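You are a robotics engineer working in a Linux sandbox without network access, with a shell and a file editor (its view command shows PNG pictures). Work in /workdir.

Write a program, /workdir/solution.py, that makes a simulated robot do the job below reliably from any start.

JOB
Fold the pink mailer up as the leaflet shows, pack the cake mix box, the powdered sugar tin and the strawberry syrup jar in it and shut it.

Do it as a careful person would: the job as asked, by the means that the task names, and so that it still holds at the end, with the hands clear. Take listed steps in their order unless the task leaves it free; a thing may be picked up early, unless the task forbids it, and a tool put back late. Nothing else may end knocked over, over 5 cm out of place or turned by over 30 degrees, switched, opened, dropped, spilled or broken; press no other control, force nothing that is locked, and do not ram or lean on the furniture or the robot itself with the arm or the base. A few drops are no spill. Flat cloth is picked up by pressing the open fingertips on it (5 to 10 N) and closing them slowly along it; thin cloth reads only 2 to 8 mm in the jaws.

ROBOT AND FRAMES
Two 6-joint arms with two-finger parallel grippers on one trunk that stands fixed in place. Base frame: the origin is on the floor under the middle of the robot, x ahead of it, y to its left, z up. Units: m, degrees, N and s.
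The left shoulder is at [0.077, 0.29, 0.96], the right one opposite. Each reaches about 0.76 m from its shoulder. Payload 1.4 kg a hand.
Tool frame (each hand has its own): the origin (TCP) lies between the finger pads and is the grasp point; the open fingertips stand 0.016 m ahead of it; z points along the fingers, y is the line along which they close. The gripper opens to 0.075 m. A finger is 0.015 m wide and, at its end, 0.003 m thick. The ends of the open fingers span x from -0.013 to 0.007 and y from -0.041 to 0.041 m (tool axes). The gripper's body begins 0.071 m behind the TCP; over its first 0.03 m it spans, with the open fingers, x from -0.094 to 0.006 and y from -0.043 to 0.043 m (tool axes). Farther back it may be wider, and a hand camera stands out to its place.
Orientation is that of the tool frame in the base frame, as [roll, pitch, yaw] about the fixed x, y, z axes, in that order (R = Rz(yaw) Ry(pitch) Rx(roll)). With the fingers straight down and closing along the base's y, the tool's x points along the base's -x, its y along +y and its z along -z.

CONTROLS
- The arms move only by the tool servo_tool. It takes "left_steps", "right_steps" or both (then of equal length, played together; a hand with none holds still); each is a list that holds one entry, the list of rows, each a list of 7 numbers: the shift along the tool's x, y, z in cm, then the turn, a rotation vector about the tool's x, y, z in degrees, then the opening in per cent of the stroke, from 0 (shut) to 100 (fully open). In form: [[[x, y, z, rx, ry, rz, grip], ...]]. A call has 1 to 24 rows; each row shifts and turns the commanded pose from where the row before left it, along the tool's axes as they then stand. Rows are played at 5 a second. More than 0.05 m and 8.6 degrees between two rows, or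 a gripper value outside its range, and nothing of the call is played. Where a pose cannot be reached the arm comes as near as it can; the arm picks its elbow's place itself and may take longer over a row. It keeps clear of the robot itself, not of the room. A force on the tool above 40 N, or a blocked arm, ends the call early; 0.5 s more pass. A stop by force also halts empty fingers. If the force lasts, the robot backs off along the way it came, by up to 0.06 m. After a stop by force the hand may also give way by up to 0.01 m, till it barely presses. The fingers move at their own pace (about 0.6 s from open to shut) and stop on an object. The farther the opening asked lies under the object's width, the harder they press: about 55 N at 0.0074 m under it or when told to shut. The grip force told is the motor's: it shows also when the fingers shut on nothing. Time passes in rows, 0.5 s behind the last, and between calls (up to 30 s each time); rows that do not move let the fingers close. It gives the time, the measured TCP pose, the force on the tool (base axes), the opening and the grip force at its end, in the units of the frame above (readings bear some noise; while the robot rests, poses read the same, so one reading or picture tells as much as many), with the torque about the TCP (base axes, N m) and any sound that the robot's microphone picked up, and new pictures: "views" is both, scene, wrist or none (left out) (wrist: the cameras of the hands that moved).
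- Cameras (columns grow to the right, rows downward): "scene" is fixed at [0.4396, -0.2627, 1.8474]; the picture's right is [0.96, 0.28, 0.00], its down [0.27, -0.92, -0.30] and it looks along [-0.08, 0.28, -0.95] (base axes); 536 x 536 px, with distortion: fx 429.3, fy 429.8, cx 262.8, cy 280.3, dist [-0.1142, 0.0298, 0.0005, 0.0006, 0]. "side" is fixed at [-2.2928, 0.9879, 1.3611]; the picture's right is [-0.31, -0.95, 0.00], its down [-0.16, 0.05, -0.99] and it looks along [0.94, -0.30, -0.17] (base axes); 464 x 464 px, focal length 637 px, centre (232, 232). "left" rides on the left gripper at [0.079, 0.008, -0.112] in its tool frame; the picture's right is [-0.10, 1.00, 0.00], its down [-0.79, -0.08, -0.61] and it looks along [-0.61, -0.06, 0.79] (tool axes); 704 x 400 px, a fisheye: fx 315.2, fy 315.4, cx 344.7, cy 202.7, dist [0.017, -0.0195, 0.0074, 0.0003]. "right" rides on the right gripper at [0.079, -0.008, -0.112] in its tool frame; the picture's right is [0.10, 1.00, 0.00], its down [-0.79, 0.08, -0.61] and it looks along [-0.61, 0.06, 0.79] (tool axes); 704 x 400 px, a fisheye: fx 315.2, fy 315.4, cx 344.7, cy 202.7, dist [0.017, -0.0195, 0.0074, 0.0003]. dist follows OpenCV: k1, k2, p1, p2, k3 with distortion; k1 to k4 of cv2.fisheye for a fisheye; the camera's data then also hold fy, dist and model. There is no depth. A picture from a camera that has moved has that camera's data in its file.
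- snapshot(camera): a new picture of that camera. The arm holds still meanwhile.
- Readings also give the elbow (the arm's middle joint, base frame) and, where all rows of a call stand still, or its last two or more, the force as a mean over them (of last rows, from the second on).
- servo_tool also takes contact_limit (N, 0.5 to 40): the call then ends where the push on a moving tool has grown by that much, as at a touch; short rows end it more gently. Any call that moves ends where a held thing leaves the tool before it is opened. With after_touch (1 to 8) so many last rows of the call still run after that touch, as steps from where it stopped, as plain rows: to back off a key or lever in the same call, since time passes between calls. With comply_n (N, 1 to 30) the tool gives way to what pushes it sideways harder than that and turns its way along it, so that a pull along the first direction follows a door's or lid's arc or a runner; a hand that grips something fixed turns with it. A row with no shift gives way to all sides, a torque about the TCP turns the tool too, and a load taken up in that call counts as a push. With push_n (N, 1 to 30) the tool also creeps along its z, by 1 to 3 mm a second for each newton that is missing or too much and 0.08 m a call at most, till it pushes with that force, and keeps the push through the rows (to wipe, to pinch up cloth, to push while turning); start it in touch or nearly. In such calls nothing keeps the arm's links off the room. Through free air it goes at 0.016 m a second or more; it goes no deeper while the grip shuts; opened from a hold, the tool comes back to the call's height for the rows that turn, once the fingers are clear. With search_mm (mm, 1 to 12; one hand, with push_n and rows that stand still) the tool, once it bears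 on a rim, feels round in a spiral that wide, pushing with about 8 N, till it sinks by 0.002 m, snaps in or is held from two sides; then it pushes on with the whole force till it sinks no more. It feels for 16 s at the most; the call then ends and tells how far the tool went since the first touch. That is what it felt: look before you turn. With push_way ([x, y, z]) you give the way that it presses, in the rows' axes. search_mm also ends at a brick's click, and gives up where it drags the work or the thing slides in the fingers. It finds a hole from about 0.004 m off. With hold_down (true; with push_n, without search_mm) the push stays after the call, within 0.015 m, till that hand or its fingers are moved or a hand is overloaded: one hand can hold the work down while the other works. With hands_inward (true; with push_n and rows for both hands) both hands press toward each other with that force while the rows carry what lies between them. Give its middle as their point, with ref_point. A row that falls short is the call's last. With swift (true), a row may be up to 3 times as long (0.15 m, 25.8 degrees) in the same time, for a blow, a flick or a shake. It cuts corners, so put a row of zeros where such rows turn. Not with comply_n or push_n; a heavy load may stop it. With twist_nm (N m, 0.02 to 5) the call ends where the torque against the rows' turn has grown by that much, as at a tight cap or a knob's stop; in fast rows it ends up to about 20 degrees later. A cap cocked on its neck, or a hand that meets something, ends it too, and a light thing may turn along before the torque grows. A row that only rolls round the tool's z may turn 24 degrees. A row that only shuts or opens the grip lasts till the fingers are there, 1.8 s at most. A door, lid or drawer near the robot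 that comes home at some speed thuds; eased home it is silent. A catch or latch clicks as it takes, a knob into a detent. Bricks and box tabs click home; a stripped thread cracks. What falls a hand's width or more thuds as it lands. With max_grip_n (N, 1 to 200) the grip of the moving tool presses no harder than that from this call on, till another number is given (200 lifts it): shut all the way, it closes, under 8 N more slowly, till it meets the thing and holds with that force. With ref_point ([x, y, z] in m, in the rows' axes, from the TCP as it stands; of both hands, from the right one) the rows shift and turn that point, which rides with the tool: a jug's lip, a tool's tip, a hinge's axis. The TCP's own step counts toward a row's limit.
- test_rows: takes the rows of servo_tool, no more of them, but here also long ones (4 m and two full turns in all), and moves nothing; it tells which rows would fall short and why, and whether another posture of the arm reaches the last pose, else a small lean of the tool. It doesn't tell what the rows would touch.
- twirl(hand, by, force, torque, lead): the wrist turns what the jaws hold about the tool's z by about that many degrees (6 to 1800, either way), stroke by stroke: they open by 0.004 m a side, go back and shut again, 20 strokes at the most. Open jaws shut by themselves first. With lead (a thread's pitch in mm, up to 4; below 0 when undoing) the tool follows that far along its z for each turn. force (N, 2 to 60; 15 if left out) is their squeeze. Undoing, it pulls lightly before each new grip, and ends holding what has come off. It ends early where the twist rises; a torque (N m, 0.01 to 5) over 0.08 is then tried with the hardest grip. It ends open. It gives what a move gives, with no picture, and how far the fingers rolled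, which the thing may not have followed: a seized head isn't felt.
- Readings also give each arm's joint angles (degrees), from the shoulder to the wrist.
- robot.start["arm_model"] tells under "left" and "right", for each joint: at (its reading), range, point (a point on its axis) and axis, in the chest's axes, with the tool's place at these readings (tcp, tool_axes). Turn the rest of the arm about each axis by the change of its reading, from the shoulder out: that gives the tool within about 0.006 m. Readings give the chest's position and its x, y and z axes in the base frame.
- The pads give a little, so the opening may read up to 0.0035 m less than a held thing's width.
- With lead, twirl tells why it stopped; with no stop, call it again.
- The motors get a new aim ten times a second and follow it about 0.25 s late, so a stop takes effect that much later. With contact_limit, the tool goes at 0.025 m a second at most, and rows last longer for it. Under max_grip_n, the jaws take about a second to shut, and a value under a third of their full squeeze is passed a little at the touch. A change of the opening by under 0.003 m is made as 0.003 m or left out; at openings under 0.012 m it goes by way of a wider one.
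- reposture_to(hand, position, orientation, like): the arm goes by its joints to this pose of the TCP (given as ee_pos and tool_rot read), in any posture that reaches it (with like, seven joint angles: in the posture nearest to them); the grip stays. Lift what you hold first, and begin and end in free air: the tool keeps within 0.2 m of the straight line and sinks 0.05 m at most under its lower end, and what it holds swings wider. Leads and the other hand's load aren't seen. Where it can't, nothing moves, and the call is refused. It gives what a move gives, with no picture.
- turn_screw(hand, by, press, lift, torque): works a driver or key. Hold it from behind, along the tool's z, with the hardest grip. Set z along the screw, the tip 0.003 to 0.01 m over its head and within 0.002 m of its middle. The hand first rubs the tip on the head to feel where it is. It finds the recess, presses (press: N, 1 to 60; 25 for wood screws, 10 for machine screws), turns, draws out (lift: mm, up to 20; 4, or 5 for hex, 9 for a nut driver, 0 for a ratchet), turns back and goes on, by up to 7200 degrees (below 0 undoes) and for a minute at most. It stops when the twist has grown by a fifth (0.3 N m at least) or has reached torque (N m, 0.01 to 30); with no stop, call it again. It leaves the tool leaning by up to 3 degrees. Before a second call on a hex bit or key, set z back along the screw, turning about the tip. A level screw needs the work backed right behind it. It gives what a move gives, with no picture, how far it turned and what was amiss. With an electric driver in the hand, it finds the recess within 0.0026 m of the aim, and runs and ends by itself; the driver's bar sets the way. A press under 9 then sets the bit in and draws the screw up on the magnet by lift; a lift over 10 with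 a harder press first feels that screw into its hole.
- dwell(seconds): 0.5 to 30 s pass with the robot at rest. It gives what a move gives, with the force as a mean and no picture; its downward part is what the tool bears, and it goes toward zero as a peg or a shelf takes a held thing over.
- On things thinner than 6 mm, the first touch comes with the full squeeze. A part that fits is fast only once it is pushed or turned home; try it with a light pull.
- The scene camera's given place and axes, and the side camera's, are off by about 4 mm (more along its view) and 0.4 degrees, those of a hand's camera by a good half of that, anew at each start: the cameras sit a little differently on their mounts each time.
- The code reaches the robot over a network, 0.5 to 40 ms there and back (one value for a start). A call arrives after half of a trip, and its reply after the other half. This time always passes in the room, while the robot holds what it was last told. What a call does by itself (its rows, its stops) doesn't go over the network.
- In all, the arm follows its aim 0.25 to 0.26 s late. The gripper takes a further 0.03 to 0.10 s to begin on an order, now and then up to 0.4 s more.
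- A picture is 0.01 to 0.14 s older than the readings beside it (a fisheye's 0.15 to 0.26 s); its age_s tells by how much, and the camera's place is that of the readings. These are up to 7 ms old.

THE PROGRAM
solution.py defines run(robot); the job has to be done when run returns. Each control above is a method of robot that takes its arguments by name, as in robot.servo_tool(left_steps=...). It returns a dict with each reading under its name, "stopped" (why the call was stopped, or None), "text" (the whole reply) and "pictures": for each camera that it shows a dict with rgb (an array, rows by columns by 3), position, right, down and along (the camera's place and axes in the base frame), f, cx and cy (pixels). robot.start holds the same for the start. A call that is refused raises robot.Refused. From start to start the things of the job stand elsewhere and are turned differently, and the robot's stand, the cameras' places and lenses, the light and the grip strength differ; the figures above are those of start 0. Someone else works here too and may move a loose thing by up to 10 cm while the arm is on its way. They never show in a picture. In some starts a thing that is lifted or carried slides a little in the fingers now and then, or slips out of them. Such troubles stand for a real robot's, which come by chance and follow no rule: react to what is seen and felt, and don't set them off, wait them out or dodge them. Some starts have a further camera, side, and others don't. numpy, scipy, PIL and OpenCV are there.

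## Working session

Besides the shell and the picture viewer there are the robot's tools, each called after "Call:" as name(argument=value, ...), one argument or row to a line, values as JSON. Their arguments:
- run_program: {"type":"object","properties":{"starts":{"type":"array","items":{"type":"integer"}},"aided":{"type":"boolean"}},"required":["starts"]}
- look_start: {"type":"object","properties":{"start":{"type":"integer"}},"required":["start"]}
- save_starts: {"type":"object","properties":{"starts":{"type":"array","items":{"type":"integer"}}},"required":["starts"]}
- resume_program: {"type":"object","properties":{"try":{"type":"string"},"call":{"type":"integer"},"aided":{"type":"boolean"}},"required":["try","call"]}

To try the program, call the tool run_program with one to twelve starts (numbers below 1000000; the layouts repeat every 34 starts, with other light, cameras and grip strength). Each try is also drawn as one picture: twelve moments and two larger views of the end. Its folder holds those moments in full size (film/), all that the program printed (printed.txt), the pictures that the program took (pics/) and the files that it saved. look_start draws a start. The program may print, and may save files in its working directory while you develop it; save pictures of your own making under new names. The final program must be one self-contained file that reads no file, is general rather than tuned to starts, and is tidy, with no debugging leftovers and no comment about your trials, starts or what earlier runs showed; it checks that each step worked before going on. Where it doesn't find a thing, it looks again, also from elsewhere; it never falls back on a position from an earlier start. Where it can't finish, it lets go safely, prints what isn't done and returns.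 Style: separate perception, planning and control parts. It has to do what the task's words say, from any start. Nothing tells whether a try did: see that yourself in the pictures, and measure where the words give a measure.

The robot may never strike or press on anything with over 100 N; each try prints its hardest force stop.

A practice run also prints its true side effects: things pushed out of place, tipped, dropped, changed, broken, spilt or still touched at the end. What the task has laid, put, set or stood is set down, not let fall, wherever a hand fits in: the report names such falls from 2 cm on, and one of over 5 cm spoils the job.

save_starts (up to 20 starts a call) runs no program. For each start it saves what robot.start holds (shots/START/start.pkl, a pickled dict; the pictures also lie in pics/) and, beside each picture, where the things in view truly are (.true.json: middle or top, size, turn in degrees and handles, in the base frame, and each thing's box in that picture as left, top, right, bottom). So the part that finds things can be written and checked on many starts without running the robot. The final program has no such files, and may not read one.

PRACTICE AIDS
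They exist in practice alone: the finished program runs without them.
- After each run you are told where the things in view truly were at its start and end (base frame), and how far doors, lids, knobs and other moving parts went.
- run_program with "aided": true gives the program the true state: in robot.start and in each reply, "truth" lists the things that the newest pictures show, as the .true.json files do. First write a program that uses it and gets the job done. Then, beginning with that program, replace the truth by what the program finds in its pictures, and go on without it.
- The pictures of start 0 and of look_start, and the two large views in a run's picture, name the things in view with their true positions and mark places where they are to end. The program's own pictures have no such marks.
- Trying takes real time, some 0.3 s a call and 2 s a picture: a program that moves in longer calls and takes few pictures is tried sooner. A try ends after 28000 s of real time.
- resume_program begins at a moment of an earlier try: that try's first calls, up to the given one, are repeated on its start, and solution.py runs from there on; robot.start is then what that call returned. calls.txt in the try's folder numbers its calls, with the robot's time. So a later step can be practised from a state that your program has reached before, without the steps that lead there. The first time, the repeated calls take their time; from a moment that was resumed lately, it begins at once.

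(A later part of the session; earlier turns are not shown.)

```bash
cd /workdir; cat src/e_planning.py src/f_control.py
```

```text
# ---------------------------------------------------------------------------------------------
# Planning: poses, clearance, routes
# ---------------------------------------------------------------------------------------------

@dataclass
class Way:
    """A waypoint of one hand."""
    pose: np.ndarray
    width: float = 0
    force: np.ndarray = field(default_factory=lambda: np.zeros(3))     # pressed on the world, base axes
    at: np.ndarray = field(default_factory=tip)                        # where it acts, tool frame
    angles: dict = field(default_factory=dict)                         # creases as they then stand
    touch: tuple = ()                                                  # panels that the fingers may meet
    room: float = 12                                                   # the clearance that is ample here
    carry: np.ndarray = field(default_factory=lambda: np.eye(4))       # how the mailer has then been moved

    def moved(self, F, x=0, y=0, z=0):
        """The same waypoint, shifted along the axes of frame F and without force."""
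        return replace(self, pose=shift(*F[:3, :3] @ (x, y, z)) @ self.pose, force=np.zeros(3))

    def pressing(self, F, force, at=None):
        return replace(self, force=F[:3, :3] @ np.array(force, float), at=self.at if at is None else at)


def way(F, point, camera, lean=(0, 0), width=0, finger=0, **more):
    """Fingers down at a point of frame F. The camera lies toward the heading `camera`, and the hand's
    top leans by `lean` toward x and y. `finger` picks the tip that is placed: 1, -1, or 0 for the middle."""
    at = tip(finger * width / 2)
    R = turn((-lean[1], lean[0], 0)) @ rz(camera + 180) @ DOWN
    return Way(F @ frame(R, np.array(point) - R @ at), width, at=at, **more)


class Stance:
    """An arm at a waypoint, with what is needed to measure its clearance."""

    def __init__(self, arm, w):
        q, self.room = arm.joints(w.pose)
        self.pose, self.width, self.load = w.pose, w.width, arm.load
        self.true = balls(links(arm.hand, q + arm.offsets), w.width) + arm.base_error
        if w.force.any():
            q = q + arm.torques(q, w) / STIFFNESS
            self.room = min(self.room, room_of(q) + 2)
        self.read = balls(links(arm.hand, q), w.width)

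    def ease(self):
        """Room to the joint limits and to the trunk's plate: 1 is ample, 0 is none."""
        over = np.concatenate([self.read, self.true])[:, ::2] - (160, 868)
        plate = np.where(over.max(1) > 0, np.hypot(*np.maximum(over, 0).T), over.max(1)) - np.tile(RADII, 2)
        return min(self.room / 7, (plate.min() + 4) / 14)

    def clearance(self, mailer, blocks=(), touch=(), wanted=12):
        """Room to the table, the mailer and the blocks, in parts of what is wanted."""
        hand = hand_points(self.width)
        points = np.vstack([apply(self.pose, np.vstack([hand, self.load])), self.true[HAND_BALLS:]])
        radii = np.r_[np.zeros(len(hand) + len(self.load)), RADII[HAND_BALLS:]]
        frames = np.array(list(mailer.frames().values()) + [b.pose for b in blocks])
        edges = np.concatenate([EDGES] + [[b.edges] for b in blocks])
        middle, half = np.array([(CARD / 2, 0)] * len(EDGES) + [(b.size[2] / 2,) * 2 for b in blocks]).T[:, :, None]
        local = (points - frames[:, None, :3, 3]) @ frames[:, :3, :3]
        beside = (local[..., :2] @ edges[..., :2].transpose(0, 2, 1) + edges[:, None, :, 2]).max(-1)
        gaps = np.hypot(beside.clip(0), (np.abs(local[..., 2] - middle) - half).clip(0)) - radii
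        height = points[:, 2] - radii - TABLE - CARD
        if touch:
            fingers = np.arange(len(points)) < (len(hand) if 'palm' in touch else 2 * len(FINGER))
            flat = (frames[:, 2, 2] > 0.99) & (np.abs(frames[:, 2, 3] - TABLE) < 10)
            met = [i for i, name in enumerate(NAMES + [b.name for b in blocks]) if name in touch or (flat[i] and name in PANELS)]
            gaps[np.ix_(met, fingers)] = np.inf
            height[fingers] += np.where(hand[fingers[:len(hand)], 2] > -20, np.inf, 4)
        return min(gaps.min() - 3, height.min()) / wanted


def arms_gap(one, other):
    """Room between stances of the two arms, as the controller reckons it and as it truly is."""
    least = np.inf
    for side in ('read', 'true'):
        a, b = (np.vstack([getattr(s, side) for s in stances]) for stances in (one, other))
        least = min(least, (cdist(a, b) - np.tile(RADII, len(one))[:, None] - np.tile(RADII, len(other))).min())
    return (least + 3) / 15


class Block:
    """An upright box or cylinder; its frame lies in the middle of its foot."""

    def __init__(self, name, pose, size, round_=False):
        self.name, self.pose, self.size, self.round = name, pose, np.array(size, float), round_
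        turns = np.arange(0, 360, 30)
        self.outline = self.size[:2] / 2 * (np.c_[cos(turns), sin(turns)] if round_ else [(1, 1), (-1, 1), (-1, -1), (1, -1)])
        self.edges = edge_lines(self.outline)

    def at(self, pose):
        return Block(self.name, pose, self.size, self.round)

    def corners(self):
        return apply(self.pose, [(x, y, z) for z in (0, self.size[2]) for x, y in self.outline])


PARKED = {hand: way(np.eye(4), (250, 400 * s, 980), 180 + 20 * s) for hand, s in zip(HANDS, SIDES)}


class Planner:
    """Rates and chooses ways for the arms among the mailer and the blocks."""

    def __init__(self, arms):
        self.arms = arms
        self.mailer = None
        self.blocks = []
        self.table = None       # lines round the part of the table that things were seen to stand on

    def rate(self, hand, ways, beat=-np.inf):
        """The least room along the waypoints (1 at most), and their stances. Gives up below `beat`."""
        stances, worst = [], 1.0
        for w in ways:
            stances.append(Stance(self.arms[hand], w))
            worst = min(worst, stances[-1].ease())
            if worst <= beat:
                return worst, stances
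        for w, stance in zip(ways, stances):
            mailer = Mailer(w.carry @ self.mailer.pose, {**self.mailer.angles, **w.angles})
            worst = min(worst, stance.clearance(mailer, self.blocks, w.touch, w.room))
            if worst <= beat:
                break
        return worst, stances

    def best(self, options, beside=(), floor=0.0, rated=None):
        """Of options (cost, hand, waypoints, ...), the one with the most room less its cost, and that
        value. `beside` are stances of the other arm; `rated` keeps ratings from call to call."""
        chosen, value = None, floor
        rated = {} if rated is None else rated
        for option in sorted(options, key=lambda o: o[0]):
            cost, hand, ways = option[:3]
            if 1 - cost <= value:
                break
            if id(option) not in rated:
                rated[id(option)] = self.rate(hand, ways, value + cost if not beside else cost)
            room, stances = rated[id(option)]
            if beside and room - cost > value:
                room = min(room, arms_gap(stances, beside))
            if room - cost > value:
                chosen, value = option, room - cost
        return chosen, value

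    def best_pair(self, workers, helpers):
        """The best of the workers' options together with one of the other hand's (hand -> options)."""
        ranked, rated = [], {}
        for option in workers:
            room, stances = self.rate(option[1], option[2], option[0])
            if room > option[0]:
                ranked.append((room - option[0], option, stances))
        chosen, value = None, 0.0
        for own, option, stances in sorted(ranked, key=lambda r: -r[0]):
            if own <= value:
                break
            helper, helps = self.best(helpers[OTHER[option[1]]], stances, value + option[0], rated)
            if helper:
                chosen, value = (option, helper), min(own, helps - option[0])
        return chosen, value

    def route(self, goals):
        """Waypoints that take the hands in `goals` there through free air: hand -> list, of equal lengths."""
        rng = np.random.default_rng(0)
        for extra, wanted in ((0, 20), (3, 14), (6, 10), (10, 6)):
            nodes = {hand: self._stops(hand, goals.get(hand), extra, rng) for hand in HANDS}
            legs = {}
            path = self._search(nodes, lambda a, b: self._free(nodes, legs, a, b, wanted))
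            if path:
                return {hand: [w for a, b in zip(path, path[1:]) for w in legs[hand, a[k], b[k]][0]]
                        for k, hand in enumerate(HANDS) if hand in goals}
        raise Trouble('no free route for the arms')

    def _stops(self, hand, goal, extra, rng):
        """Joint angles and widths of the start, the goal and places to pass by."""
        arm = self.arms[hand]
        ends = [arm.goal] + ([goal] if goal else [])
        passes = []
        if goal:
            for end in ends:
                passes += [end.moved(np.eye(4), z=60), end.moved(end.pose, z=-60), end.moved(end.pose, z=-50).moved(np.eye(4), z=110)]
            passes.append(replace(PARKED[hand], width=goal.width))
            for k in range(extra):
                near = blend(ends[k % 2].pose, PARKED[hand].pose, rng.uniform(0, 0.7))
                passes.append(Way(shift(*rng.normal((0, 0, 50), 50)) @ near, ends[k % 2].width))
        stops = [(*arm.joints(w.pose), w.width) for w in ends + passes]
        return [(q, width) for k, (q, room, width) in enumerate(stops) if k < len(ends) or room > 3]

    @staticmethod
    def _search(nodes, free):
        """Shortest path over pairs of stops; legs are tested only when they are about to be used."""
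        Q = [np.array([q for q, _ in nodes[hand]]) for hand in HANDS]
        cost = [np.abs((q[:, None] - q) * (1, 1, 1, .6, .6, .4)).max(-1) for q in Q]
        pairs = list(product(*(range(len(q)) for q in Q)))
        goal = tuple(min(1, len(q) - 1) for q in Q)

        def length(a, b):
            parts = [cost[k][a[k], b[k]] for k in (0, 1)]
            return max(parts) + 0.3 * min(parts) + 0.05

        queue, seen = [(0, 0, [(0, 0)])], set()
        while queue:
            _, gone, path = heappop(queue)
            if path[-1] in seen or (len(path) > 1 and not free(*path[-2:])):
                continue
            if path[-1] == goal:
                return path
            seen.add(path[-1])
            for pair in pairs:
                if pair not in seen:
                    far = gone + length(path[-1], pair)
                    heappush(queue, (far + length(pair, goal), far, path + [pair]))
        return None

    def _free(self, nodes, legs, a, b, wanted, count=12):
        for k, hand in enumerate(HANDS):
            if (hand, a[k], b[k]) not in legs:
                arm, (qa, wa), (qb, wb) = self.arms[hand], nodes[hand][a[k]], nodes[hand][b[k]]
                ways = [Way(arm.pose_at(qa + (qb - qa) * t), wa + (wb - wa) * t) for t in np.linspace(0, 1, count + 1)]
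                stances = [Stance(arm, w) for w in ways]
                ok = True
                if a[k] != b[k]:
                    rooms = [min(s.ease() * 2, s.clearance(self.mailer, self.blocks, (), wanted)) for s in stances]
                    ok = self._keeps(rooms, a[k] == 0, b[k] == 1)
                legs[hand, a[k], b[k]] = ways[1:], stances, ok
        (_, left, left_ok), (_, right, right_ok) = (legs[hand, a[k], b[k]] for k, hand in enumerate(HANDS))
        return left_ok and right_ok and self._keeps([0.7 * arms_gap([a], [b]) for a, b in zip(left, right)], True, True)

    @staticmethod
    def _keeps(rooms, from_start, to_goal):
        """Whether a leg keeps its room; next to the route's ends it may have as little as they have."""
        needed = np.ones(len(rooms))
        fade = np.linspace(0, 1.5, len(rooms))
        if from_start:
            needed = np.minimum(needed, rooms[0] - 0.1 + fade)
        if to_goal:
            needed = np.minimum(needed, rooms[-1] - 0.1 + fade[::-1])
        return bool((np.array(rooms) >= needed).all())
# ---------------------------------------------------------------------------------------------
# Control
# ---------------------------------------------------------------------------------------------

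STIFFNESS = np.array([80, 80, 80, 10, 10, 10.]) * 1000      # N mm for each radian
BACKLASH = np.radians([.2, .12, .07, .08, .15, .04])
FRICTION = np.radians([.39, .5, .4, .85, .72, .8])
SAG = np.radians([0, -.15, -.2, 0, 0, 0])
MAX_ROWS, ROW = 24, (49, 8.5)


class Stopped(Trouble):
    """A move ended before its last row."""


def read_pose(reply, hand):
    R = Rotation.from_euler('xyz', reply[hand + '_tool_rot'], degrees=True).as_matrix()
    return frame(R, np.array(reply[hand + '_ee_pos']) * 1000)


class Arm:
    """One arm: its readings, what it was last told, and the errors between readings and truth."""

    def __init__(self, hand, reply):
        self.hand = hand
        self.errors = np.zeros(15)          # joint offsets, shift of the base, shift and turn of the camera
        self.command = read_pose(reply, hand)
        self.sense = np.zeros(6)            # the way in which each joint last moved
        self.trim = np.zeros(6)
        self.holding = False                # while it is, the jaws are told to shut
        self.load = np.zeros((0, 3))        # points on what it carries, in the tool frame
        self.weight = 0.0
        self.read(reply)
        self.goal = Way(self.pose(), self.width)

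    @property
    def offsets(self):
        return self.errors[:6]

    @property
    def base_error(self):
        return self.errors[6:9]

    def read(self, reply):
        self.q = joints_for(self.hand, read_pose(reply, self.hand))[0]
        self.force = np.array(reply[self.hand + '_force'])
        self.width = reply[self.hand + '_gripper_width'] * 1000
        lag = joints_for(self.hand, self.command)[0] - self.q
        self.slack = BACKLASH * np.clip(1.5 * lag / self.friction(self.q), -1, 1)

    def pose_at(self, q, errors=None):
        errors = self.errors if errors is None else errors
        return shift(*errors[6:9]) @ forward(self.hand, q + errors[:6])

    def pose(self):
        """Where the tool truly is."""
        return self.pose_at(self.q - self.slack)

    def joints(self, pose):
        """The readings at which the tool truly has this pose, and their room to the limits."""
        q, room = joints_for(self.hand, shift(*-self.base_error) @ pose)
        q = q - self.offsets
        return q, min(room + 3, room_of(q))

    def friction(self, q, torques=0.0):
        """How far each joint trails its command; that grows with the load that it bears."""
        return FRICTION + 0.13 * np.abs(weight_torques(self.hand, q) - torques) / STIFFNESS

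    def torques(self, q, w):
        """What the joints must add to press as the waypoint asks and to bear the load."""
        force = w.force + (0, 0, self.weight)
        return jacobian(self.hand, q + self.offsets).T @ np.r_[force, np.cross(w.pose[:3, :3] @ w.at, w.force)]

    def aim(self, w):
        """The command that leads to a waypoint, led on by the joints' friction and by the force to be applied."""
        q = self.joints(w.pose)[0]
        sense = np.clip(self.sense + (q - self.joints(self.goal.pose)[0]) / np.radians(.15), -1, 1)
        self.trim[sense * self.sense <= 0] = 0
        self.sense, self.goal = sense, w
        torques = self.torques(q, w)
        lead = sense * (self.friction(q, torques) + BACKLASH) + SAG + self.trim + torques / STIFFNESS
        return forward(self.hand, np.clip(q + lead, LOW, HIGH))

    def rows(self, target, count):
        """So many rows that take the command to the target."""
        opening = 0 if self.holding else np.clip(self.goal.width / OPEN * 100, 0, 100)
        poses = [blend(self.command, target, t) for t in np.linspace(0, 1, count + 1)]
        steps = [inverse(a) @ b for a, b in zip(poses, poses[1:])]
        self.command = target
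        return [[round(float(v), 5) for v in (*step[:3, 3] / 10, *turn_vector(step[:3, :3]), opening)] for step in steps]

    def miss(self):
        """By how much the goal's working point is missed."""
        return apply(self.goal.pose, self.goal.at) - apply(self.pose(), self.goal.at)

    def lean_into_error(self):
        """Sets the lead of each joint that stands off its goal so that the next row takes it there."""
        error = self.joints(self.goal.pose)[0] - (self.q - self.slack)
        off = np.abs(error) > np.radians([.12, .12, .15, .25, .25, .4])
        short = off & (error * self.sense > 0.9 * np.abs(error))
        self.trim[short] += np.clip(0.8 * error[short], -.015, .015)
        self.trim[off & ~short] = 0
        self.sense[off] = np.sign(error[off])

    def forget_command(self, reply):
        self.command, self.sense, self.trim = read_pose(reply, self.hand), np.zeros(6), np.zeros(6)
        self.read(reply)
        self.goal = Way(self.pose(), self.goal.width)


def between(a, b, t):
    return replace(b, pose=blend(a.pose, b.pose, t), width=a.width + (b.width - a.width) * t,
                   force=a.force + (b.force - a.force) * t, at=a.at + (b.at - a.at) * t)


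class Rig:
    """Moves the arms along waypoints."""

    def __init__(self, robot):
        self.robot = robot
        self.reply = robot.start
        self.arms = {hand: Arm(hand, self.reply) for hand in HANDS}
        self.clicks = 0

    def move(self, paths, step=15, hold=0, views=None, carrying=False, **options):
        """Plays paths (hand -> waypoints) together, in rows of `step` mm, then `hold` rows at rest."""
        ways = {hand: w + w[-1:] * hold for hand, w in self._divide(paths, step).items()}
        done, count = 0, len(next(iter(ways.values())))
        while done < count:
            rows, served = {hand: [] for hand in ways}, []
            while done < count and len(served) <= MAX_ROWS - 4:
                aims = {hand: self.arms[hand].aim(path[done]) for hand, path in ways.items()}
                parts = int(max(max(np.divide(apart(self.arms[hand].command, aim), ROW)) for hand, aim in aims.items())) + 1
                for hand, aim in aims.items():
                    rows[hand] += self.arms[hand].rows(aim, parts)
                served += [done] * parts
                done += 1
            if views and done == count:
                options['views'] = views
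            try:
                self._take(self.robot.servo_tool(**{hand + '_steps': [r] for hand, r in rows.items()}, **options), paths)
            except Stopped as stop:
                # Card that springs off a finger is told like a lost load.
                let_go = re.search(r'row (\d+).*left the tool', str(stop))
                if carrying or not let_go:
                    raise
                done = served[np.clip(int(let_go[1]) - 1, 0, len(served) - 1)]

    def _divide(self, paths, step):
        paths = {hand: [self.arms[hand].goal] + list(ways) for hand, ways in paths.items()}
        count = max(map(len, paths.values()))
        paths = {hand: ways + ways[-1:] * (count - len(ways)) for hand, ways in paths.items()}
        progress = [0]
        for k in range(count - 1):
            spans = [(*apart(w[k].pose, w[k + 1].pose), np.linalg.norm(w[k].force - w[k + 1].force)) for w in paths.values()]
            progress.append(progress[-1] + max((np.array(spans) / (step, min(0.3 * step, 6.5), 3)).max(), 1e-3))
        marks = np.linspace(0, progress[-1], int(np.ceil(progress[-1])) + 1)[1:]
        places = [(min(int(p), count - 2), p) for p in np.interp(marks, progress, range(count))]
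        return {hand: [between(w[k], w[k + 1], p - k) for k, p in places] for hand, w in paths.items()}

    def _take(self, reply, hands):
        self.reply = reply
        self.clicks += sum(line.count('click') for line in reply['text'].splitlines() if line.startswith('heard'))
        for arm in self.arms.values():
            arm.read(reply)
        if reply['stopped'] or 'short' in reply['text']:
            for hand in hands:
                self.arms[hand].forget_command(reply)
            raise Stopped(reply['stopped'] or 'a pose could not be reached')

    def settle(self, hands, within=1.5, tries=3):
        """Works off what friction leaves between the hands and their goals."""
        for _ in range(tries):
            off = [hand for hand in hands if np.linalg.norm(self.arms[hand].miss()) > within]
            if not off:
                return
            for hand in off:
                self.arms[hand].lean_into_error()
            self.move({hand: [self.arms[hand].goal] for hand in off}, hold=1)

    def grip(self, hand, width, force=200, hold=0):
        """Sets the jaws and leaves the arm as it is; gives the width that they reach."""
        arm = self.arms[hand]
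        arm.holding, arm.goal = width == 0, replace(arm.goal, width=width)
        arm.load, arm.weight = np.zeros((0, 3)), 0.0
        self.move({hand: [arm.goal]}, hold=hold, max_grip_n=force)
        for _ in range(3):
            if self.reply[hand + '_grip_force'] > 0.5 * min(force, 40) or abs(arm.width - width) < 2.5:
                break
            self.move({hand: [arm.goal]}, hold=1)
        if arm.holding:
            arm.goal = replace(arm.goal, width=arm.width)
        return arm.width
```

```bash
cd /workdir; cat src/g_steps.py
```

```text
# ---------------------------------------------------------------------------------------------
# Planning: the moves of each step
# ---------------------------------------------------------------------------------------------

CREASE_MOMENT = {'front': 300, 'back ear': 90, 'inner': 170, 'wing': 100, 'lid': 270, 'flap': 250}     # N mm
WALL_LEAN = 34
FLAP_GRIP = 43      # how far from its crease the flap is pushed


def kind(name):
    return name if isinstance(name, str) else name[0]


def pinch_lift_ways(mailer, name, along, camera, lean, top):
    """Open jaws across a flat panel: hover, set down, and roll about the inner tip to `top` degrees."""
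    E, length = mailer.crease(name), PANELS[name].length
    inner = -1 if camera == 0 else 1
    width = min(OPEN, length + 11)
    touch = (name,)
    down = way(E, (along, width - length - 7, CARD + 6 * abs(sin(lean))), camera, (lean, -2), width, inner, touch=touch)
    pivot = E @ shift(along, width - length - 7, CARD)
    rolled = [replace(down, pose=pivot @ frame(rx(-a)) @ inverse(pivot) @ down.pose, angles={name: a}) for a in (0, top / 2, top)]
    return [down.moved(E, z=45), down] + [w.pressing(E, (0, 0, -n)) for w, n in zip(rolled, (20, 20, 14))]


def pinch_lift_options(mailer, name, places, tops):
    return [(0.004 * abs(lean) + 0.015 * (tops[0] - top) + 0.02 * k, hand, pinch_lift_ways(mailer, name, along, camera, lean, top), top)
            for hand, camera, lean, top, (k, along) in product(HANDS, (0, 180), (0, 15, -15, 30, -30), tops, enumerate(places))]


def scoop_ways(mailer, name, along, camera, lean, last):
    """The inner face of one finger comes down outside a lifted panel's edge and folds it to `last` degrees."""
    E, length, first = mailer.crease(name), PANELS[name].length, mailer.angle(name)
    outer = 1 if camera == 0 else -1
    force = CREASE_MOMENT[kind(name)] / length
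    ways = []
    for a in np.linspace(first, last, 9):
        radius = length - np.interp(a, [10, 60, 90], [1, 10, 15])
        behind = a - np.interp(a, [10, 25, 60, 90], [5, 10, 4, 1.5])
        w = way(E, (along, -radius * cos(behind), CARD / 2 + radius * sin(behind)), camera,
                (lean, -np.interp(a, [10, 60, 120, 160], [15, 15, 5, 0])), np.interp(a, [10, 60, 90], [45, 35, 24]),
                outer, angles={name: a}, touch=(name,))
        inward, onward = np.interp(a, [10, 50, 80], [1.2, .8, 0]) * force, (a > first) * np.interp(a, [130, 150], [0.9, 2 if name == 'front' else 1]) * force
        ways.append(w.pressing(E, (0, inward * cos(a) + onward * sin(a), onward * cos(a) - inward * sin(a))))
    return [ways[0].moved(E, y=-13, z=50), ways[0].moved(E, y=-13)] + ways


def hold_options(mailer, hand, places, states, press):
    """Shut fingertips that press on the card at one of the places while the creases pass through `states`."""
    options = []
    toward = np.degrees(np.arctan2(*apply(inverse(mailer.pose), MOUNT[hand])[1::-1]))
    leans = [(0, 0)] + list(product((22, 40), (0, 35, -35, 70, -70, 105, -105)))
    for (k, place), (tilt, side), camera in product(enumerate(places), leans, (0, 50, -50, 95, -95)):
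        if tilt > 30 and abs(wrap(side - camera)) > 125:
            continue
        lean = tilt * cos(toward + side), tilt * sin(toward + side)
        down = way(mailer.pose, (*place, CARD + 4 * sin(tilt)), toward + camera, lean, touch=('base',))
        options.append((0.004 * tilt + 0.05 * k, hand, [down.moved(mailer.pose, z=45), down.pressing(mailer.pose, (0, 0, -press))] +
                        [replace(down, angles=s) for s in states]))
    return options


def scoop_plan(planner, name, places, last, holds, press):
    mailer = planner.mailer
    states = [{name: a} for a in (mailer.angle(name), 90, 120, last)]
    workers = [(0.004 * abs(lean) + 0.02 * k, hand, scoop_ways(mailer, name, along, camera, lean, last), (along, camera, lean))
               for hand, camera, lean, (k, along) in product(HANDS, (0, 180), (0, 15, -15, 30, -30), enumerate(places))]
    helpers = {hand: hold_options(mailer, hand, holds, states, press) for hand in HANDS}
    return planner.best_pair(workers, helpers)


def overfold_options(mailer, hand, side):
    """Shut fingertips that help to press the front wall down, past the angle at which its ears meet the sides."""
    E, options = mailer.crease('front'), []
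    for along, camera, lean in product((60, 40), (0, 180, -90, 90, -135, -45), (0, 15, 25)):
        ways = [way(E @ about(rx(-a), (0, 0, CARD / 2)), (side * along, -66, 0), 0, angles={'front': a}, touch=('front',)) for a in (138, 158)]
        ways = [replace(w, pose=way(E, apply(inverse(E) @ w.pose, w.at), camera, (side * lean, 0)).pose) for w in ways]
        options.append((0.004 * lean + 0.002 * (60 - along), hand, [ways[0].moved(E, z=45), ways[0], ways[1].pressing(E, (0, 0, -30))]))
    return options


def touching(w, mailer, name, force=0.0):
    """The waypoint, shifted till its fingers just touch a panel's outer face, and pushing on it."""
    F = mailer.bent(w.angles).frames()[name]
    outline = np.array(PANELS[name].outline, np.float32)
    points = apply(inverse(F) @ w.pose, hand_points(w.width)[:2 * len(FINGER)])
    near = points[np.abs(points[:, 2]) < 45]
    beyond = np.array([-cv2.pointPolygonTest(outline, (float(x), float(y)), True) for x, y, _ in near])
    depth = (near[:, 2] - 1.2 * np.maximum(beyond, 0) ** 1.5).max()
    return w.moved(F, z=-depth).pressing(F, (0, 0, force))


def clamp_options(mailer, name, angle, places, states, height=45, width=50):
    """Jaws that come down astride a standing wall and hold it at `angle`."""
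    W = mailer.crease(name) @ about(rx(90 - angle), (0, 0, CARD / 2))
    options = {hand: [] for hand in HANDS}
    for hand, camera, lean, (k, along) in product(HANDS, (0, 180), (0, 15, -15, 30, -30, 42, -42), enumerate(places)):
        down = way(W, (along, 0, height), camera, (lean, 0), width, touch=(name,))
        shut = [replace(down, width=CARD, angles={name: angle, **s}) for s in states]
        options[hand].append((0.004 * abs(lean) + 0.04 * k, hand, [down.moved(W, z=60), down] + shut))
    return options


def front_ear_ways(mailer, side, wall, camera, swing, lean, last):
    """Shut fingers that sweep a front ear round, from behind its outer face."""
    name, M = ('front ear', side), mailer.pose
    ways = []
    for a in np.linspace(mailer.angle(name) - 8, last, 9):
        angles = {'front': wall, name: a}
        point = apply(inverse(M) @ mailer.bent(angles).frames()[name], (side * 151, -110, 0))
        w = way(M, point, 90 + side * (camera + swing * (a / last - 0.5)), (side * lean[0], lean[1]), angles=angles, touch=(name,))
        ways.append(touching(w, mailer, name, 2.0 * (a > mailer.angle(name))))
    return [ways[0].moved(M, y=-14, z=55), ways[0].moved(M, y=-14)] + ways + [ways[5].moved(M, z=55)]


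def front_ear_plan(planner, side, wall, last):
    mailer = planner.mailer
    workers = [(0.004 * np.hypot(*lean) + 0.001 * abs(camera - 90), hand, front_ear_ways(mailer, side, wall, camera, swing, lean, last))
               for camera, swing, lean in product((90, 120, 150, 180, 210), (0, 60), [(0, 0), (15, 0), (28, 0), (15, -15), (15, 15)])
               for hand in HANDS]
    states = [{('front ear', side): a} for a in (0, last)]
    return planner.best_pair(workers, clamp_options(mailer, 'front', wall, [-side * x for x in (45, 25, 65)], states))


def back_ear_options(mailer, side, hand, last):
    """Shut fingers that bend a standing back ear inward, from behind its outer face."""
    name, M = ('back ear', side), mailer.pose
    options = []
    for lean, tilt in product((0, 12, 24), (34, 26)):
        ways = []
        for a in np.linspace(mailer.angle(name) - 8, last, 6):
            point = apply(inverse(M) @ mailer.bent({name: a}).frames()[name], (side * 148, 110, 0))
            w = way(M, point, -90, (side * lean, -tilt), angles={name: a}, touch=(name,))
            ways.append(touching(w, mailer, name, 2.0 * (a > mailer.angle(name))))
        options.append((0.004 * lean + 0.01 * (34 - tilt), hand, [ways[0].moved(M, x=side * 12, y=-30, z=50), ways[0].moved(M, x=side * 12)] + ways))
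    return options


def crank_ways(mailer, side, spot, lean, stroke, back, splay, stop=92):
    """Jaws that take a standing back ear at `spot`. They first turn with it, so that the back wall rises
    by `stroke`, and then press it down to its stop while it pivots between them and the hand leans
    `back`. The ear is splayed, to keep the fingers off the front ear. Gives the waypoints of both parts."""
    name, M, first = ('back ear', side), mailer.pose, mailer.angle('back')
    ear = mailer.bent({name: 90}).frames()[name]
    point = apply(inverse(M) @ ear, (side * spot[0], spot[1], CARD / 2))
    start = way(M, point, -90, (0, lean), CARD, angles={name: 90, 'back': first}, touch=(name,))
    pad = np.array([-4, 0, 8])

    def turned(wall, out, slip=0.0):
        angles = {name: 90 - out, 'back': wall}
        pose = mailer.bent(angles).frames()[name] @ inverse(ear) @ start.pose @ about(ry(slip), pad)
        return replace(start, pose=pose, angles=angles)

    rise = []
    for t in np.linspace(0, 1, 5):
        w = turned(first + t * stroke, t * splay)
        rise.append(w.pressing(M, (0, 0, -6 * (t > 0)), apply(inverse(w.pose) @ M, (side * 90, 5, 0))))
    rest = stop - first - stroke
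    press = [turned(stop - rest + t * rest, splay, t * rest + t * t * back).pressing(M, (0, -2, -11), pad) for t in np.linspace(0, 1, 5)]
    opened = replace(start, width=40)
    return [opened.moved(M, y=-25, z=45), opened] + rise, press


def crank_options(mailer, hand, side):
    options = []
    for lean, end, back, splay in product(range(-6, 25, 3), (48, 45, 42), (0, 4, 8), (18, 23)):
        rise, press = crank_ways(mailer, side, (149, 101), lean, lean + end, back, splay)
        options.append((0.03 * max(60 - lean - end, 0) + 0.005 * (back + splay - 18), hand, rise + press, len(rise)))
    return options


def roll_ways(mailer, side, along, camera, lean, tilt, radius=26):
    """Shut fingers lift a side by its edge. Then the jaws part, and the inner finger rolls it over the
    ears, close to the rim so that the rim takes its share of the bend, and closes it against the outer one."""
    outer, rim, inner = ('outer', side), ('rim', side), ('inner', side)
    E, start = mailer.crease(outer), mailer.angle(inner) + mailer.angle(rim)
    touch = (outer, rim, inner)
    finger = -1 if camera == 0 else 1

    def state(wall, top):
        share = np.interp(top - start, [0, 24, 100, 170], [0, 12, 80, 85])
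        return {outer: wall, rim: share, inner: top - share}

    def spot(angles, r):
        return apply(inverse(E) @ mailer.bent(angles).frames()[inner], (side * (188 + r), side * along, 0))

    lift = []
    for wall, top, overlap, width in [(0, 0, 20, 0), (5, 14, 20, 0), (15, 27, 24, 0), (35, 27, 28, 10), (55, 26, 30, 30)]:
        angles = state(wall, start + top)
        edge, slope = spot(angles, 71), max(wall + start + top, 90 - tilt)
        overlap = min(overlap, (edge[2] - 6) / sin(slope))
        point = edge + overlap * np.array([0, cos(slope), -sin(slope)]) - (4 - width / 10) * np.array([0, sin(slope), cos(slope)])
        w = way(E, point, camera, (lean, -tilt), width, finger, angles=angles, touch=touch)
        lift.append(w.pressing(E, np.array([0, 1.4, 1.3 * cos(wall + 20)]) * (wall > 0)))
    for wall, top, r, back, force in [(72, start + 21, 38, 24, (1.3, 0)), (86, start + 18, radius, 16, (1.8, -1)),
                                      (90, start + 35, radius, 10, (3.8, -3)), (90, 75, radius, 4, (2.5, -4.5)),
                                      (90, 95, radius, 0, (1.2, -5))]:
        angles = state(wall, top)
        w = way(E, spot(angles, r), camera, (lean, -back), 52, finger, angles=angles, touch=touch)
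        lift.append(touching(w, mailer, inner).pressing(E, (0, *force)))
    close = []
    for t, (top, r, slack, down) in zip(np.linspace(0, 1, 5), [(115, 0, 10, 5), (135, 2, 7, 5), (148, 8, 4, 4), (156, 20, 3, 2), (160, 33, 3, 1)]):
        angles = state(90, top)
        point = spot(angles, radius + r) * (1 - t, 1, 1) + (t * side * 10, 0, 0)
        w = way(E, point, camera, (lean + t * (-side * WALL_LEAN - lean), 0), point[1] + 1.5 + slack, finger, angles=angles,
                touch=touch + (('front ear', side), ('back ear', side), 'palm'))
        close.append(w.pressing(E, (0, 0, -down)))
    return [lift[0].moved(E, y=-50, z=50), lift[0].moved(E, y=-16)] + lift, close + [astride(mailer, side, 18, 12), astride(mailer, side, 10, 12, 20)]


def astride(mailer, side, height, width, press=0):
    """Jaws on both faces of a rolled side, leaning clear of the lid; from low enough, the palm bears on the rim."""
    angles = {('outer', side): 90, ('rim', side): 90, ('inner', side): 90}
    w = way(mailer.pose, (side * 104.5, 10, height), -90, (0, -WALL_LEAN), width, angles=angles,
            touch=(*angles, ('front ear', side), ('back ear', side), 'palm'))
    return w.pressing(mailer.pose, (0, 0, -press), np.array([6., 0, -71])) if press else w


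def roll_options(mailer, side, hand):
    options = []
    for along, lean, tilt in product((0, -12), (18, 25, 32), (35, 28)):
        lift, close = roll_ways(mailer, side, side * along, 90 + side * 90, -side * lean, tilt)
        options.append((0.004 * abs(lean - 25) + 0.01 * (35 - tilt) - 0.004 * along, hand, lift + close, len(lift)))
    return options


# Where the goods stand in the box, and how far the hand leans away from the lid to set them there.
PLACES = {'tin': ((32, 28), (38, 42)), 'cake': ((-32, 4), (26, 32)), 'jar': ((37, -28), (21, 26))}
WEIGHT = {'cake': 1.9, 'tin': 0.8, 'jar': 1.0}       # N


def grasp_of(good, lean, tilt=0, skew=0):
    """Open jaws round a good that stands at the origin, across its width."""
    F = frame(rz(skew) @ ry(tilt), (0, 0, good.size[2] - np.interp(lean, [45, 60], [17, 13])))
    return way(F, (0, 2 + lean / 20, 0), -90, (0, -lean), min(OPEN, good.size[0] + 22), touch=(good.name, 'board'), room=6)


def set_at(grasp, pose, **changes):
    return replace(grasp, pose=pose @ grasp.pose, **changes)


def take_ways(grasp, source):
    down = set_at(grasp, source)
    return [down.moved(down.pose, z=-15).moved(source, z=50), down]


def pack_options(mailer, good):
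    """Ways that take a good from where it stands and set it in its place in the box."""
    (x, y), leans = PLACES[good.name]
    options = []
    for hand, lean, spin, skew in product(HANDS, leans, range(0, 360, 20 if good.round else 180), (0, 15, -15) if good.round else (0,)):
        grasp, source, target = grasp_of(good, lean), good.pose @ frame(rz(spin)), mailer.pose @ frame(rz(skew), (x, y, CARD))
        put = set_at(grasp, target, width=good.size[0] + 7, room=1, touch=tuple(PLACES))
        ways = take_ways(grasp, source) + [put.moved(target, y=-20, z=100), put.moved(target, y=-3, z=45), put]
        options.append((0.004 * abs(skew) + 0.02 * abs(lean - leans[0]), hand, ways, source, target))
    return options


def outside(points, edges):
    """How far points lie outside of an outline that is given by its lines."""
    return (points[..., :2] @ edges[:, :2].T + edges[:, 2]).max(-1)


def free_spots(planner, good, hand):
    """Poses on the table or the board, within the hand's easy reach, where a good may stand for a while."""
    board = next(b for b in planner.blocks if b.name == 'board')
    spots = np.array(list(product(range(280, 700, 20), range(-560, 560, 20), [TABLE])), float)
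    radial = np.degrees(np.arctan2(*(spots - MOUNT[hand]).T[1::-1]))
    rim = np.vstack([good.outline, (good.outline + np.roll(good.outline, 1, 0)) / 2])
    poses, worth = [], []
    for spin in (0,) if good.round else (0, 30, -30, 60, -60):
        turns = np.array([rz(a - 90 + spin) for a in radial])
        feet = spots[:, None] + (turns[:, :, :2] @ rim.T).transpose(0, 2, 1)
        on_board = -outside(apply(inverse(board.pose), spots), board.edges) - 35
        room = np.minimum(outside(apply(inverse(board.pose), feet), board.edges).min(1) - 12, -outside(spots, planner.table) - 25)
        room = np.minimum(np.maximum(room, on_board), outside(apply(inverse(planner.mailer.pose), feet), EDGES[0]).min(1) - 40)
        for b in planner.blocks:
            if b is not good and b is not board:
                room = np.minimum(room, outside(apply(inverse(b.pose), feet), b.edges).min(1) - 15)
        for k in np.flatnonzero(room > 0):
            poses.append(frame(turns[k], spots[k] + (0, 0, board.size[2] * (on_board[k] > 0))))
            worth.append(min(room[k], 25) - 0.15 * abs(np.linalg.norm(spots[k, :2] - MOUNT[hand][:2]) - 440) - 0.2 * abs(spin))
    chosen = []
    for k in np.argsort(worth)[::-1]:
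        if len(chosen) < 10 and all(max(np.divide(apart(poses[k], c), (45, 20))) > 1 for c in chosen):
            chosen.append(poses[k])
    return chosen


def fetch_plan(planner, good):
    """Ways that take a far good in whatever grasp reaches it, and set it down where it can be taken anew."""
    slants = [(0, 0)] if good.round else list(product((0, 8, -8, 15, -15, 20, -20), (0, 10, -10, 18, -18, 25, -25)))
    takes = {hand: [] for hand in HANDS}
    for hand, lean, spin, (tilt, skew) in product(HANDS, (0, 15, 30, 42, 50, 55, 60, 64), range(0, 360, 10 if good.round else 180), slants):
        grasp, source = grasp_of(good, lean, tilt, skew), good.pose @ frame(rz(spin))
        takes[hand].append((0.003 * lean + 0.025 * np.hypot(tilt, skew), hand, take_ways(grasp, source), source, grasp))
    for taken, value in sorted((planner.best(options, floor=-0.8) for options in takes.values()), key=lambda r: -r[1]):
        if not taken:
            break
        _, hand, ways, source, grasp = taken
        for spot in free_spots(planner, good, hand):
            options = []
            for spin in range(0, 360, 20 if good.round else 180):
                target = spot @ frame(rz(spin))
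                over, put = take_ways(replace(grasp, width=min(OPEN, good.size[0] + 14)), target)
                options.append((0, hand, [over, put.moved(target, z=25), put], target))
            option = planner.best(options, floor=0.3)[0]
            if option and planner.best(pack_options(planner.mailer, good.at(spot)), floor=0.4)[0]:
                return (0, hand, ways + option[2], source, option[3]), value
    return None, value


def wing_ways(mailer, side, swing, start, end, last=174, radius=47):
    """Shut fingertips sweep a wing forward and round onto the lid. They push low down, so that the lid gives little."""
    name, M, first = ('wing', side), mailer.pose, mailer.angle(('wing', side))
    ways = []
    for a in np.r_[first - 6, np.linspace(first + 15, last, 9)]:
        angles = {name: a, 'lid': mailer.angle('lid') + 7 * cos(a) * (a > first)}
        point = apply(inverse(M) @ mailer.bent(angles).frames()[name], (side * (97 + radius), 200, 0))
        lean = side * np.interp(a, [0, 70, 170], [start[0], 30, end[0]]), -np.interp(a, [15, 140], [start[1], end[1]])
        w = way(M, point, -90 - side * swing * np.clip(a / 140, 0, 1), lean, angles=angles, touch=(name, 'lid'))
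        ways.append(touching(w, mailer, name, CREASE_MOMENT['wing'] / radius * (a > first)))
    return [ways[0].moved(M, x=side * 45, y=12, z=25), ways[0].moved(M, y=12)] + ways + [ways[6].moved(M, x=side * 30, y=-25, z=30)]


def wing_plan(planner, side):
    mailer = planner.mailer
    workers = [(0.002 * abs(swing) + 0.005 * start[1], HANDS[side > 0], wing_ways(mailer, side, swing, start, end))
               for swing, start, end in product((0, 30, -30), ((25, 0), (35, 0), (35, 10), (42, 20)), ((25, 50), (10, 50)))]
    states = [{('wing', side): a} for a in (0, 90, 160)]
    return planner.best_pair(workers, clamp_options(mailer, 'front', mailer.angle('front'), [-side * x for x in (30, 55, 75)], states, 52, 24))


def twist_options(mailer, hand, last):
    """Jaws that take the flap by its edge and turn it forward, while the lid stays where it is."""
    M, side, options = mailer.pose, 1 - 2 * (hand == 'left'), []
    for along, skew in product((50, 65, 35), (32, 42, 50)):
        def holding(lid, flap, width=CARD):
            angles = {'lid': lid, 'flap': flap}
            F = mailer.bent(angles).frames()['flap'] @ frame(rx(-90), (side * along, 336, CARD / 2))
            return way(F, (0, 0, -22), 90 - 90 * side, (side * skew, 0), width, angles=angles, touch=('flap',), room=8)

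        start = holding(mailer.angle('lid'), mailer.angle('flap'), 44)
        turned = [holding(3, a).pressing(M, (0, 1, -4)) for a in np.linspace(12, last, 6)]
        free = holding(5, last, 30)
        options.append((0.003 * skew + 0.002 * abs(along - 50), hand, [start.moved(start.pose, z=-40), start] + turned + [free, free.moved(free.pose, z=-55)]))
    return options


def over_lid(mailer, along, skew, lid, flap, lean, slack):
    """Jaws across the crease between lid and flap: one tip on the flap, the other `slack` off the lid."""
    angles = {'lid': lid, 'flap': flap}
    frames, F = mailer.bent(angles).frames(), mailer.pose @ frame(rx(lean))
    point = apply(frames['flap'], (along, 269.5 + FLAP_GRIP, 0))
    width = apply(inverse(frames['lid']), point)[2] / -(frames['lid'][:3, 2] @ F[:3, 1]) + slack
    camera = 90 - 90 * np.sign(skew)
    return way(F, apply(inverse(F), point), camera, (skew, 0), width, int(cos(camera)), angles=angles, touch=('lid', 'flap'), room=5)


def lid_ways(mailer, first, along, skew, final, tuck=128):
    """The jaws bend the flap under the lid, swing the lid down by it and lead the flap in behind the front
    wall. Then the lower fingertip comes off, and the upper one takes the lid home."""
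    M = mailer.pose
    fold = [over_lid(mailer, along, skew, 3, first, 0, 27).moved(M, z=14)]
    for lid, flap, slack, force in [(5, first + 3, 27, (0.3, -5)), (8, 96, 26, (0.7, -5.5)), (7, 114, 26, (1, -5.5)),
                                    (5, tuck + 4, 22, (1, -4.5)), (6, tuck + 3, 0, (0.5, -3))]:
        fold.append(over_lid(mailer, along, skew, lid, flap, 0, slack).pressing(M, (0, *force)))
    spot = apply(inverse(mailer.bent(fold[-1].angles).frames()['lid']) @ fold[-1].pose, fold[-1].at * (1, -1, 1))

    def on_lid(lid, flap, gap, press):
        angles = {'lid': lid, 'flap': flap}
        frames = mailer.bent(angles).frames()
        upper = apply(inverse(M) @ frames['lid'], spot)
        lower = apply(inverse(M) @ frames['flap'], (along, 269.5 + np.interp(gap, [0, 25], [FLAP_GRIP, 12]), -gap))
        _, y, z = upper - lower
        F = M @ frame(rx(np.degrees(np.arctan2(z, y))), upper)
        w = way(F, (0, 0, 0), 90 - 90 * np.sign(skew), (np.interp(lid, [10, 60], [skew, final]), 0), np.hypot(y, z), -np.sign(skew),
                angles=angles, touch=('lid', 'flap'), room=4)
        return w.pressing(M, (0, 0, -press), w.at * (1, gap > 0, 1))

    swing = [on_lid(*state) for state in [(18, tuck + 2, 0, 2.2), (33, tuck + 1, 0, 2.4), (47, tuck, 0, 2.6), (59, tuck - 3, 0, 3), (68, 115, 0, 3)]]
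    home = [on_lid(*state) for state in [(70, 105, 4, 3), (73, 101, 14, 3), (81, 96, 24, 3.5), (90, 90, 25, 4)]]
    return [fold[0].moved(fold[0].pose, z=-35)] + fold + swing + home + [home[-1].moved(M, z=70)]


def lid_plan(planner):
    """One hand turns the flap level, and the other one takes it over from there."""
    mailer, plans = planner.mailer, []
    for (hand, side), last in product(zip(HANDS, (-1, 1)), (80, 70)):
        shut, value = planner.best([(0.004 * (skew + final) + 0.002 * along, hand, lid_ways(mailer, last, side * along, side * skew, side * final))
                                    for along, skew, final in product((15, 30), (26, 33, 40), (8, 16, 26))])
        if shut:
            beside = planner.rate(hand, shut[2][:3])[1]
            options = twist_options(mailer, OTHER[hand], last)
            twist, own = planner.best([o for o in options if arms_gap(planner.rate(o[1], o[2][-3:])[1], beside) > 0.5])
            if twist:
                plans.append((min(value, own) - 0.02 * (80 - last), twist, shut))
    return max(plans, key=lambda p: p[0], default=(0, None, None))


def drag_plan(planner, target, press):
    """Both hands press on the base and slide the mailer to the target pose."""
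    mailer = planner.mailer
    motions = [blend(mailer.pose, target, t) @ inverse(mailer.pose) for t in np.linspace(0, 1, 5)]
    options = {}
    for hand, side in zip(HANDS, (-1, 1)):
        options[hand] = []
        for cost, _, (over, down) in hold_options(mailer, hand, [(side * 70, 0), (side * 45, 0), (side * 60, -30)], [], press):
            ways = [replace(down, pose=m @ down.pose, carry=m) for m in motions]
            options[hand].append((cost, hand, [over] + ways + [ways[-1].moved(target, z=45)]))
    first = []
    for _ in range(4):
        option = planner.best([o for o in options['right'] if all(o is not f for f in first)])[0]
        first += [option] if option else []
    return planner.best_pair(first, options)
```

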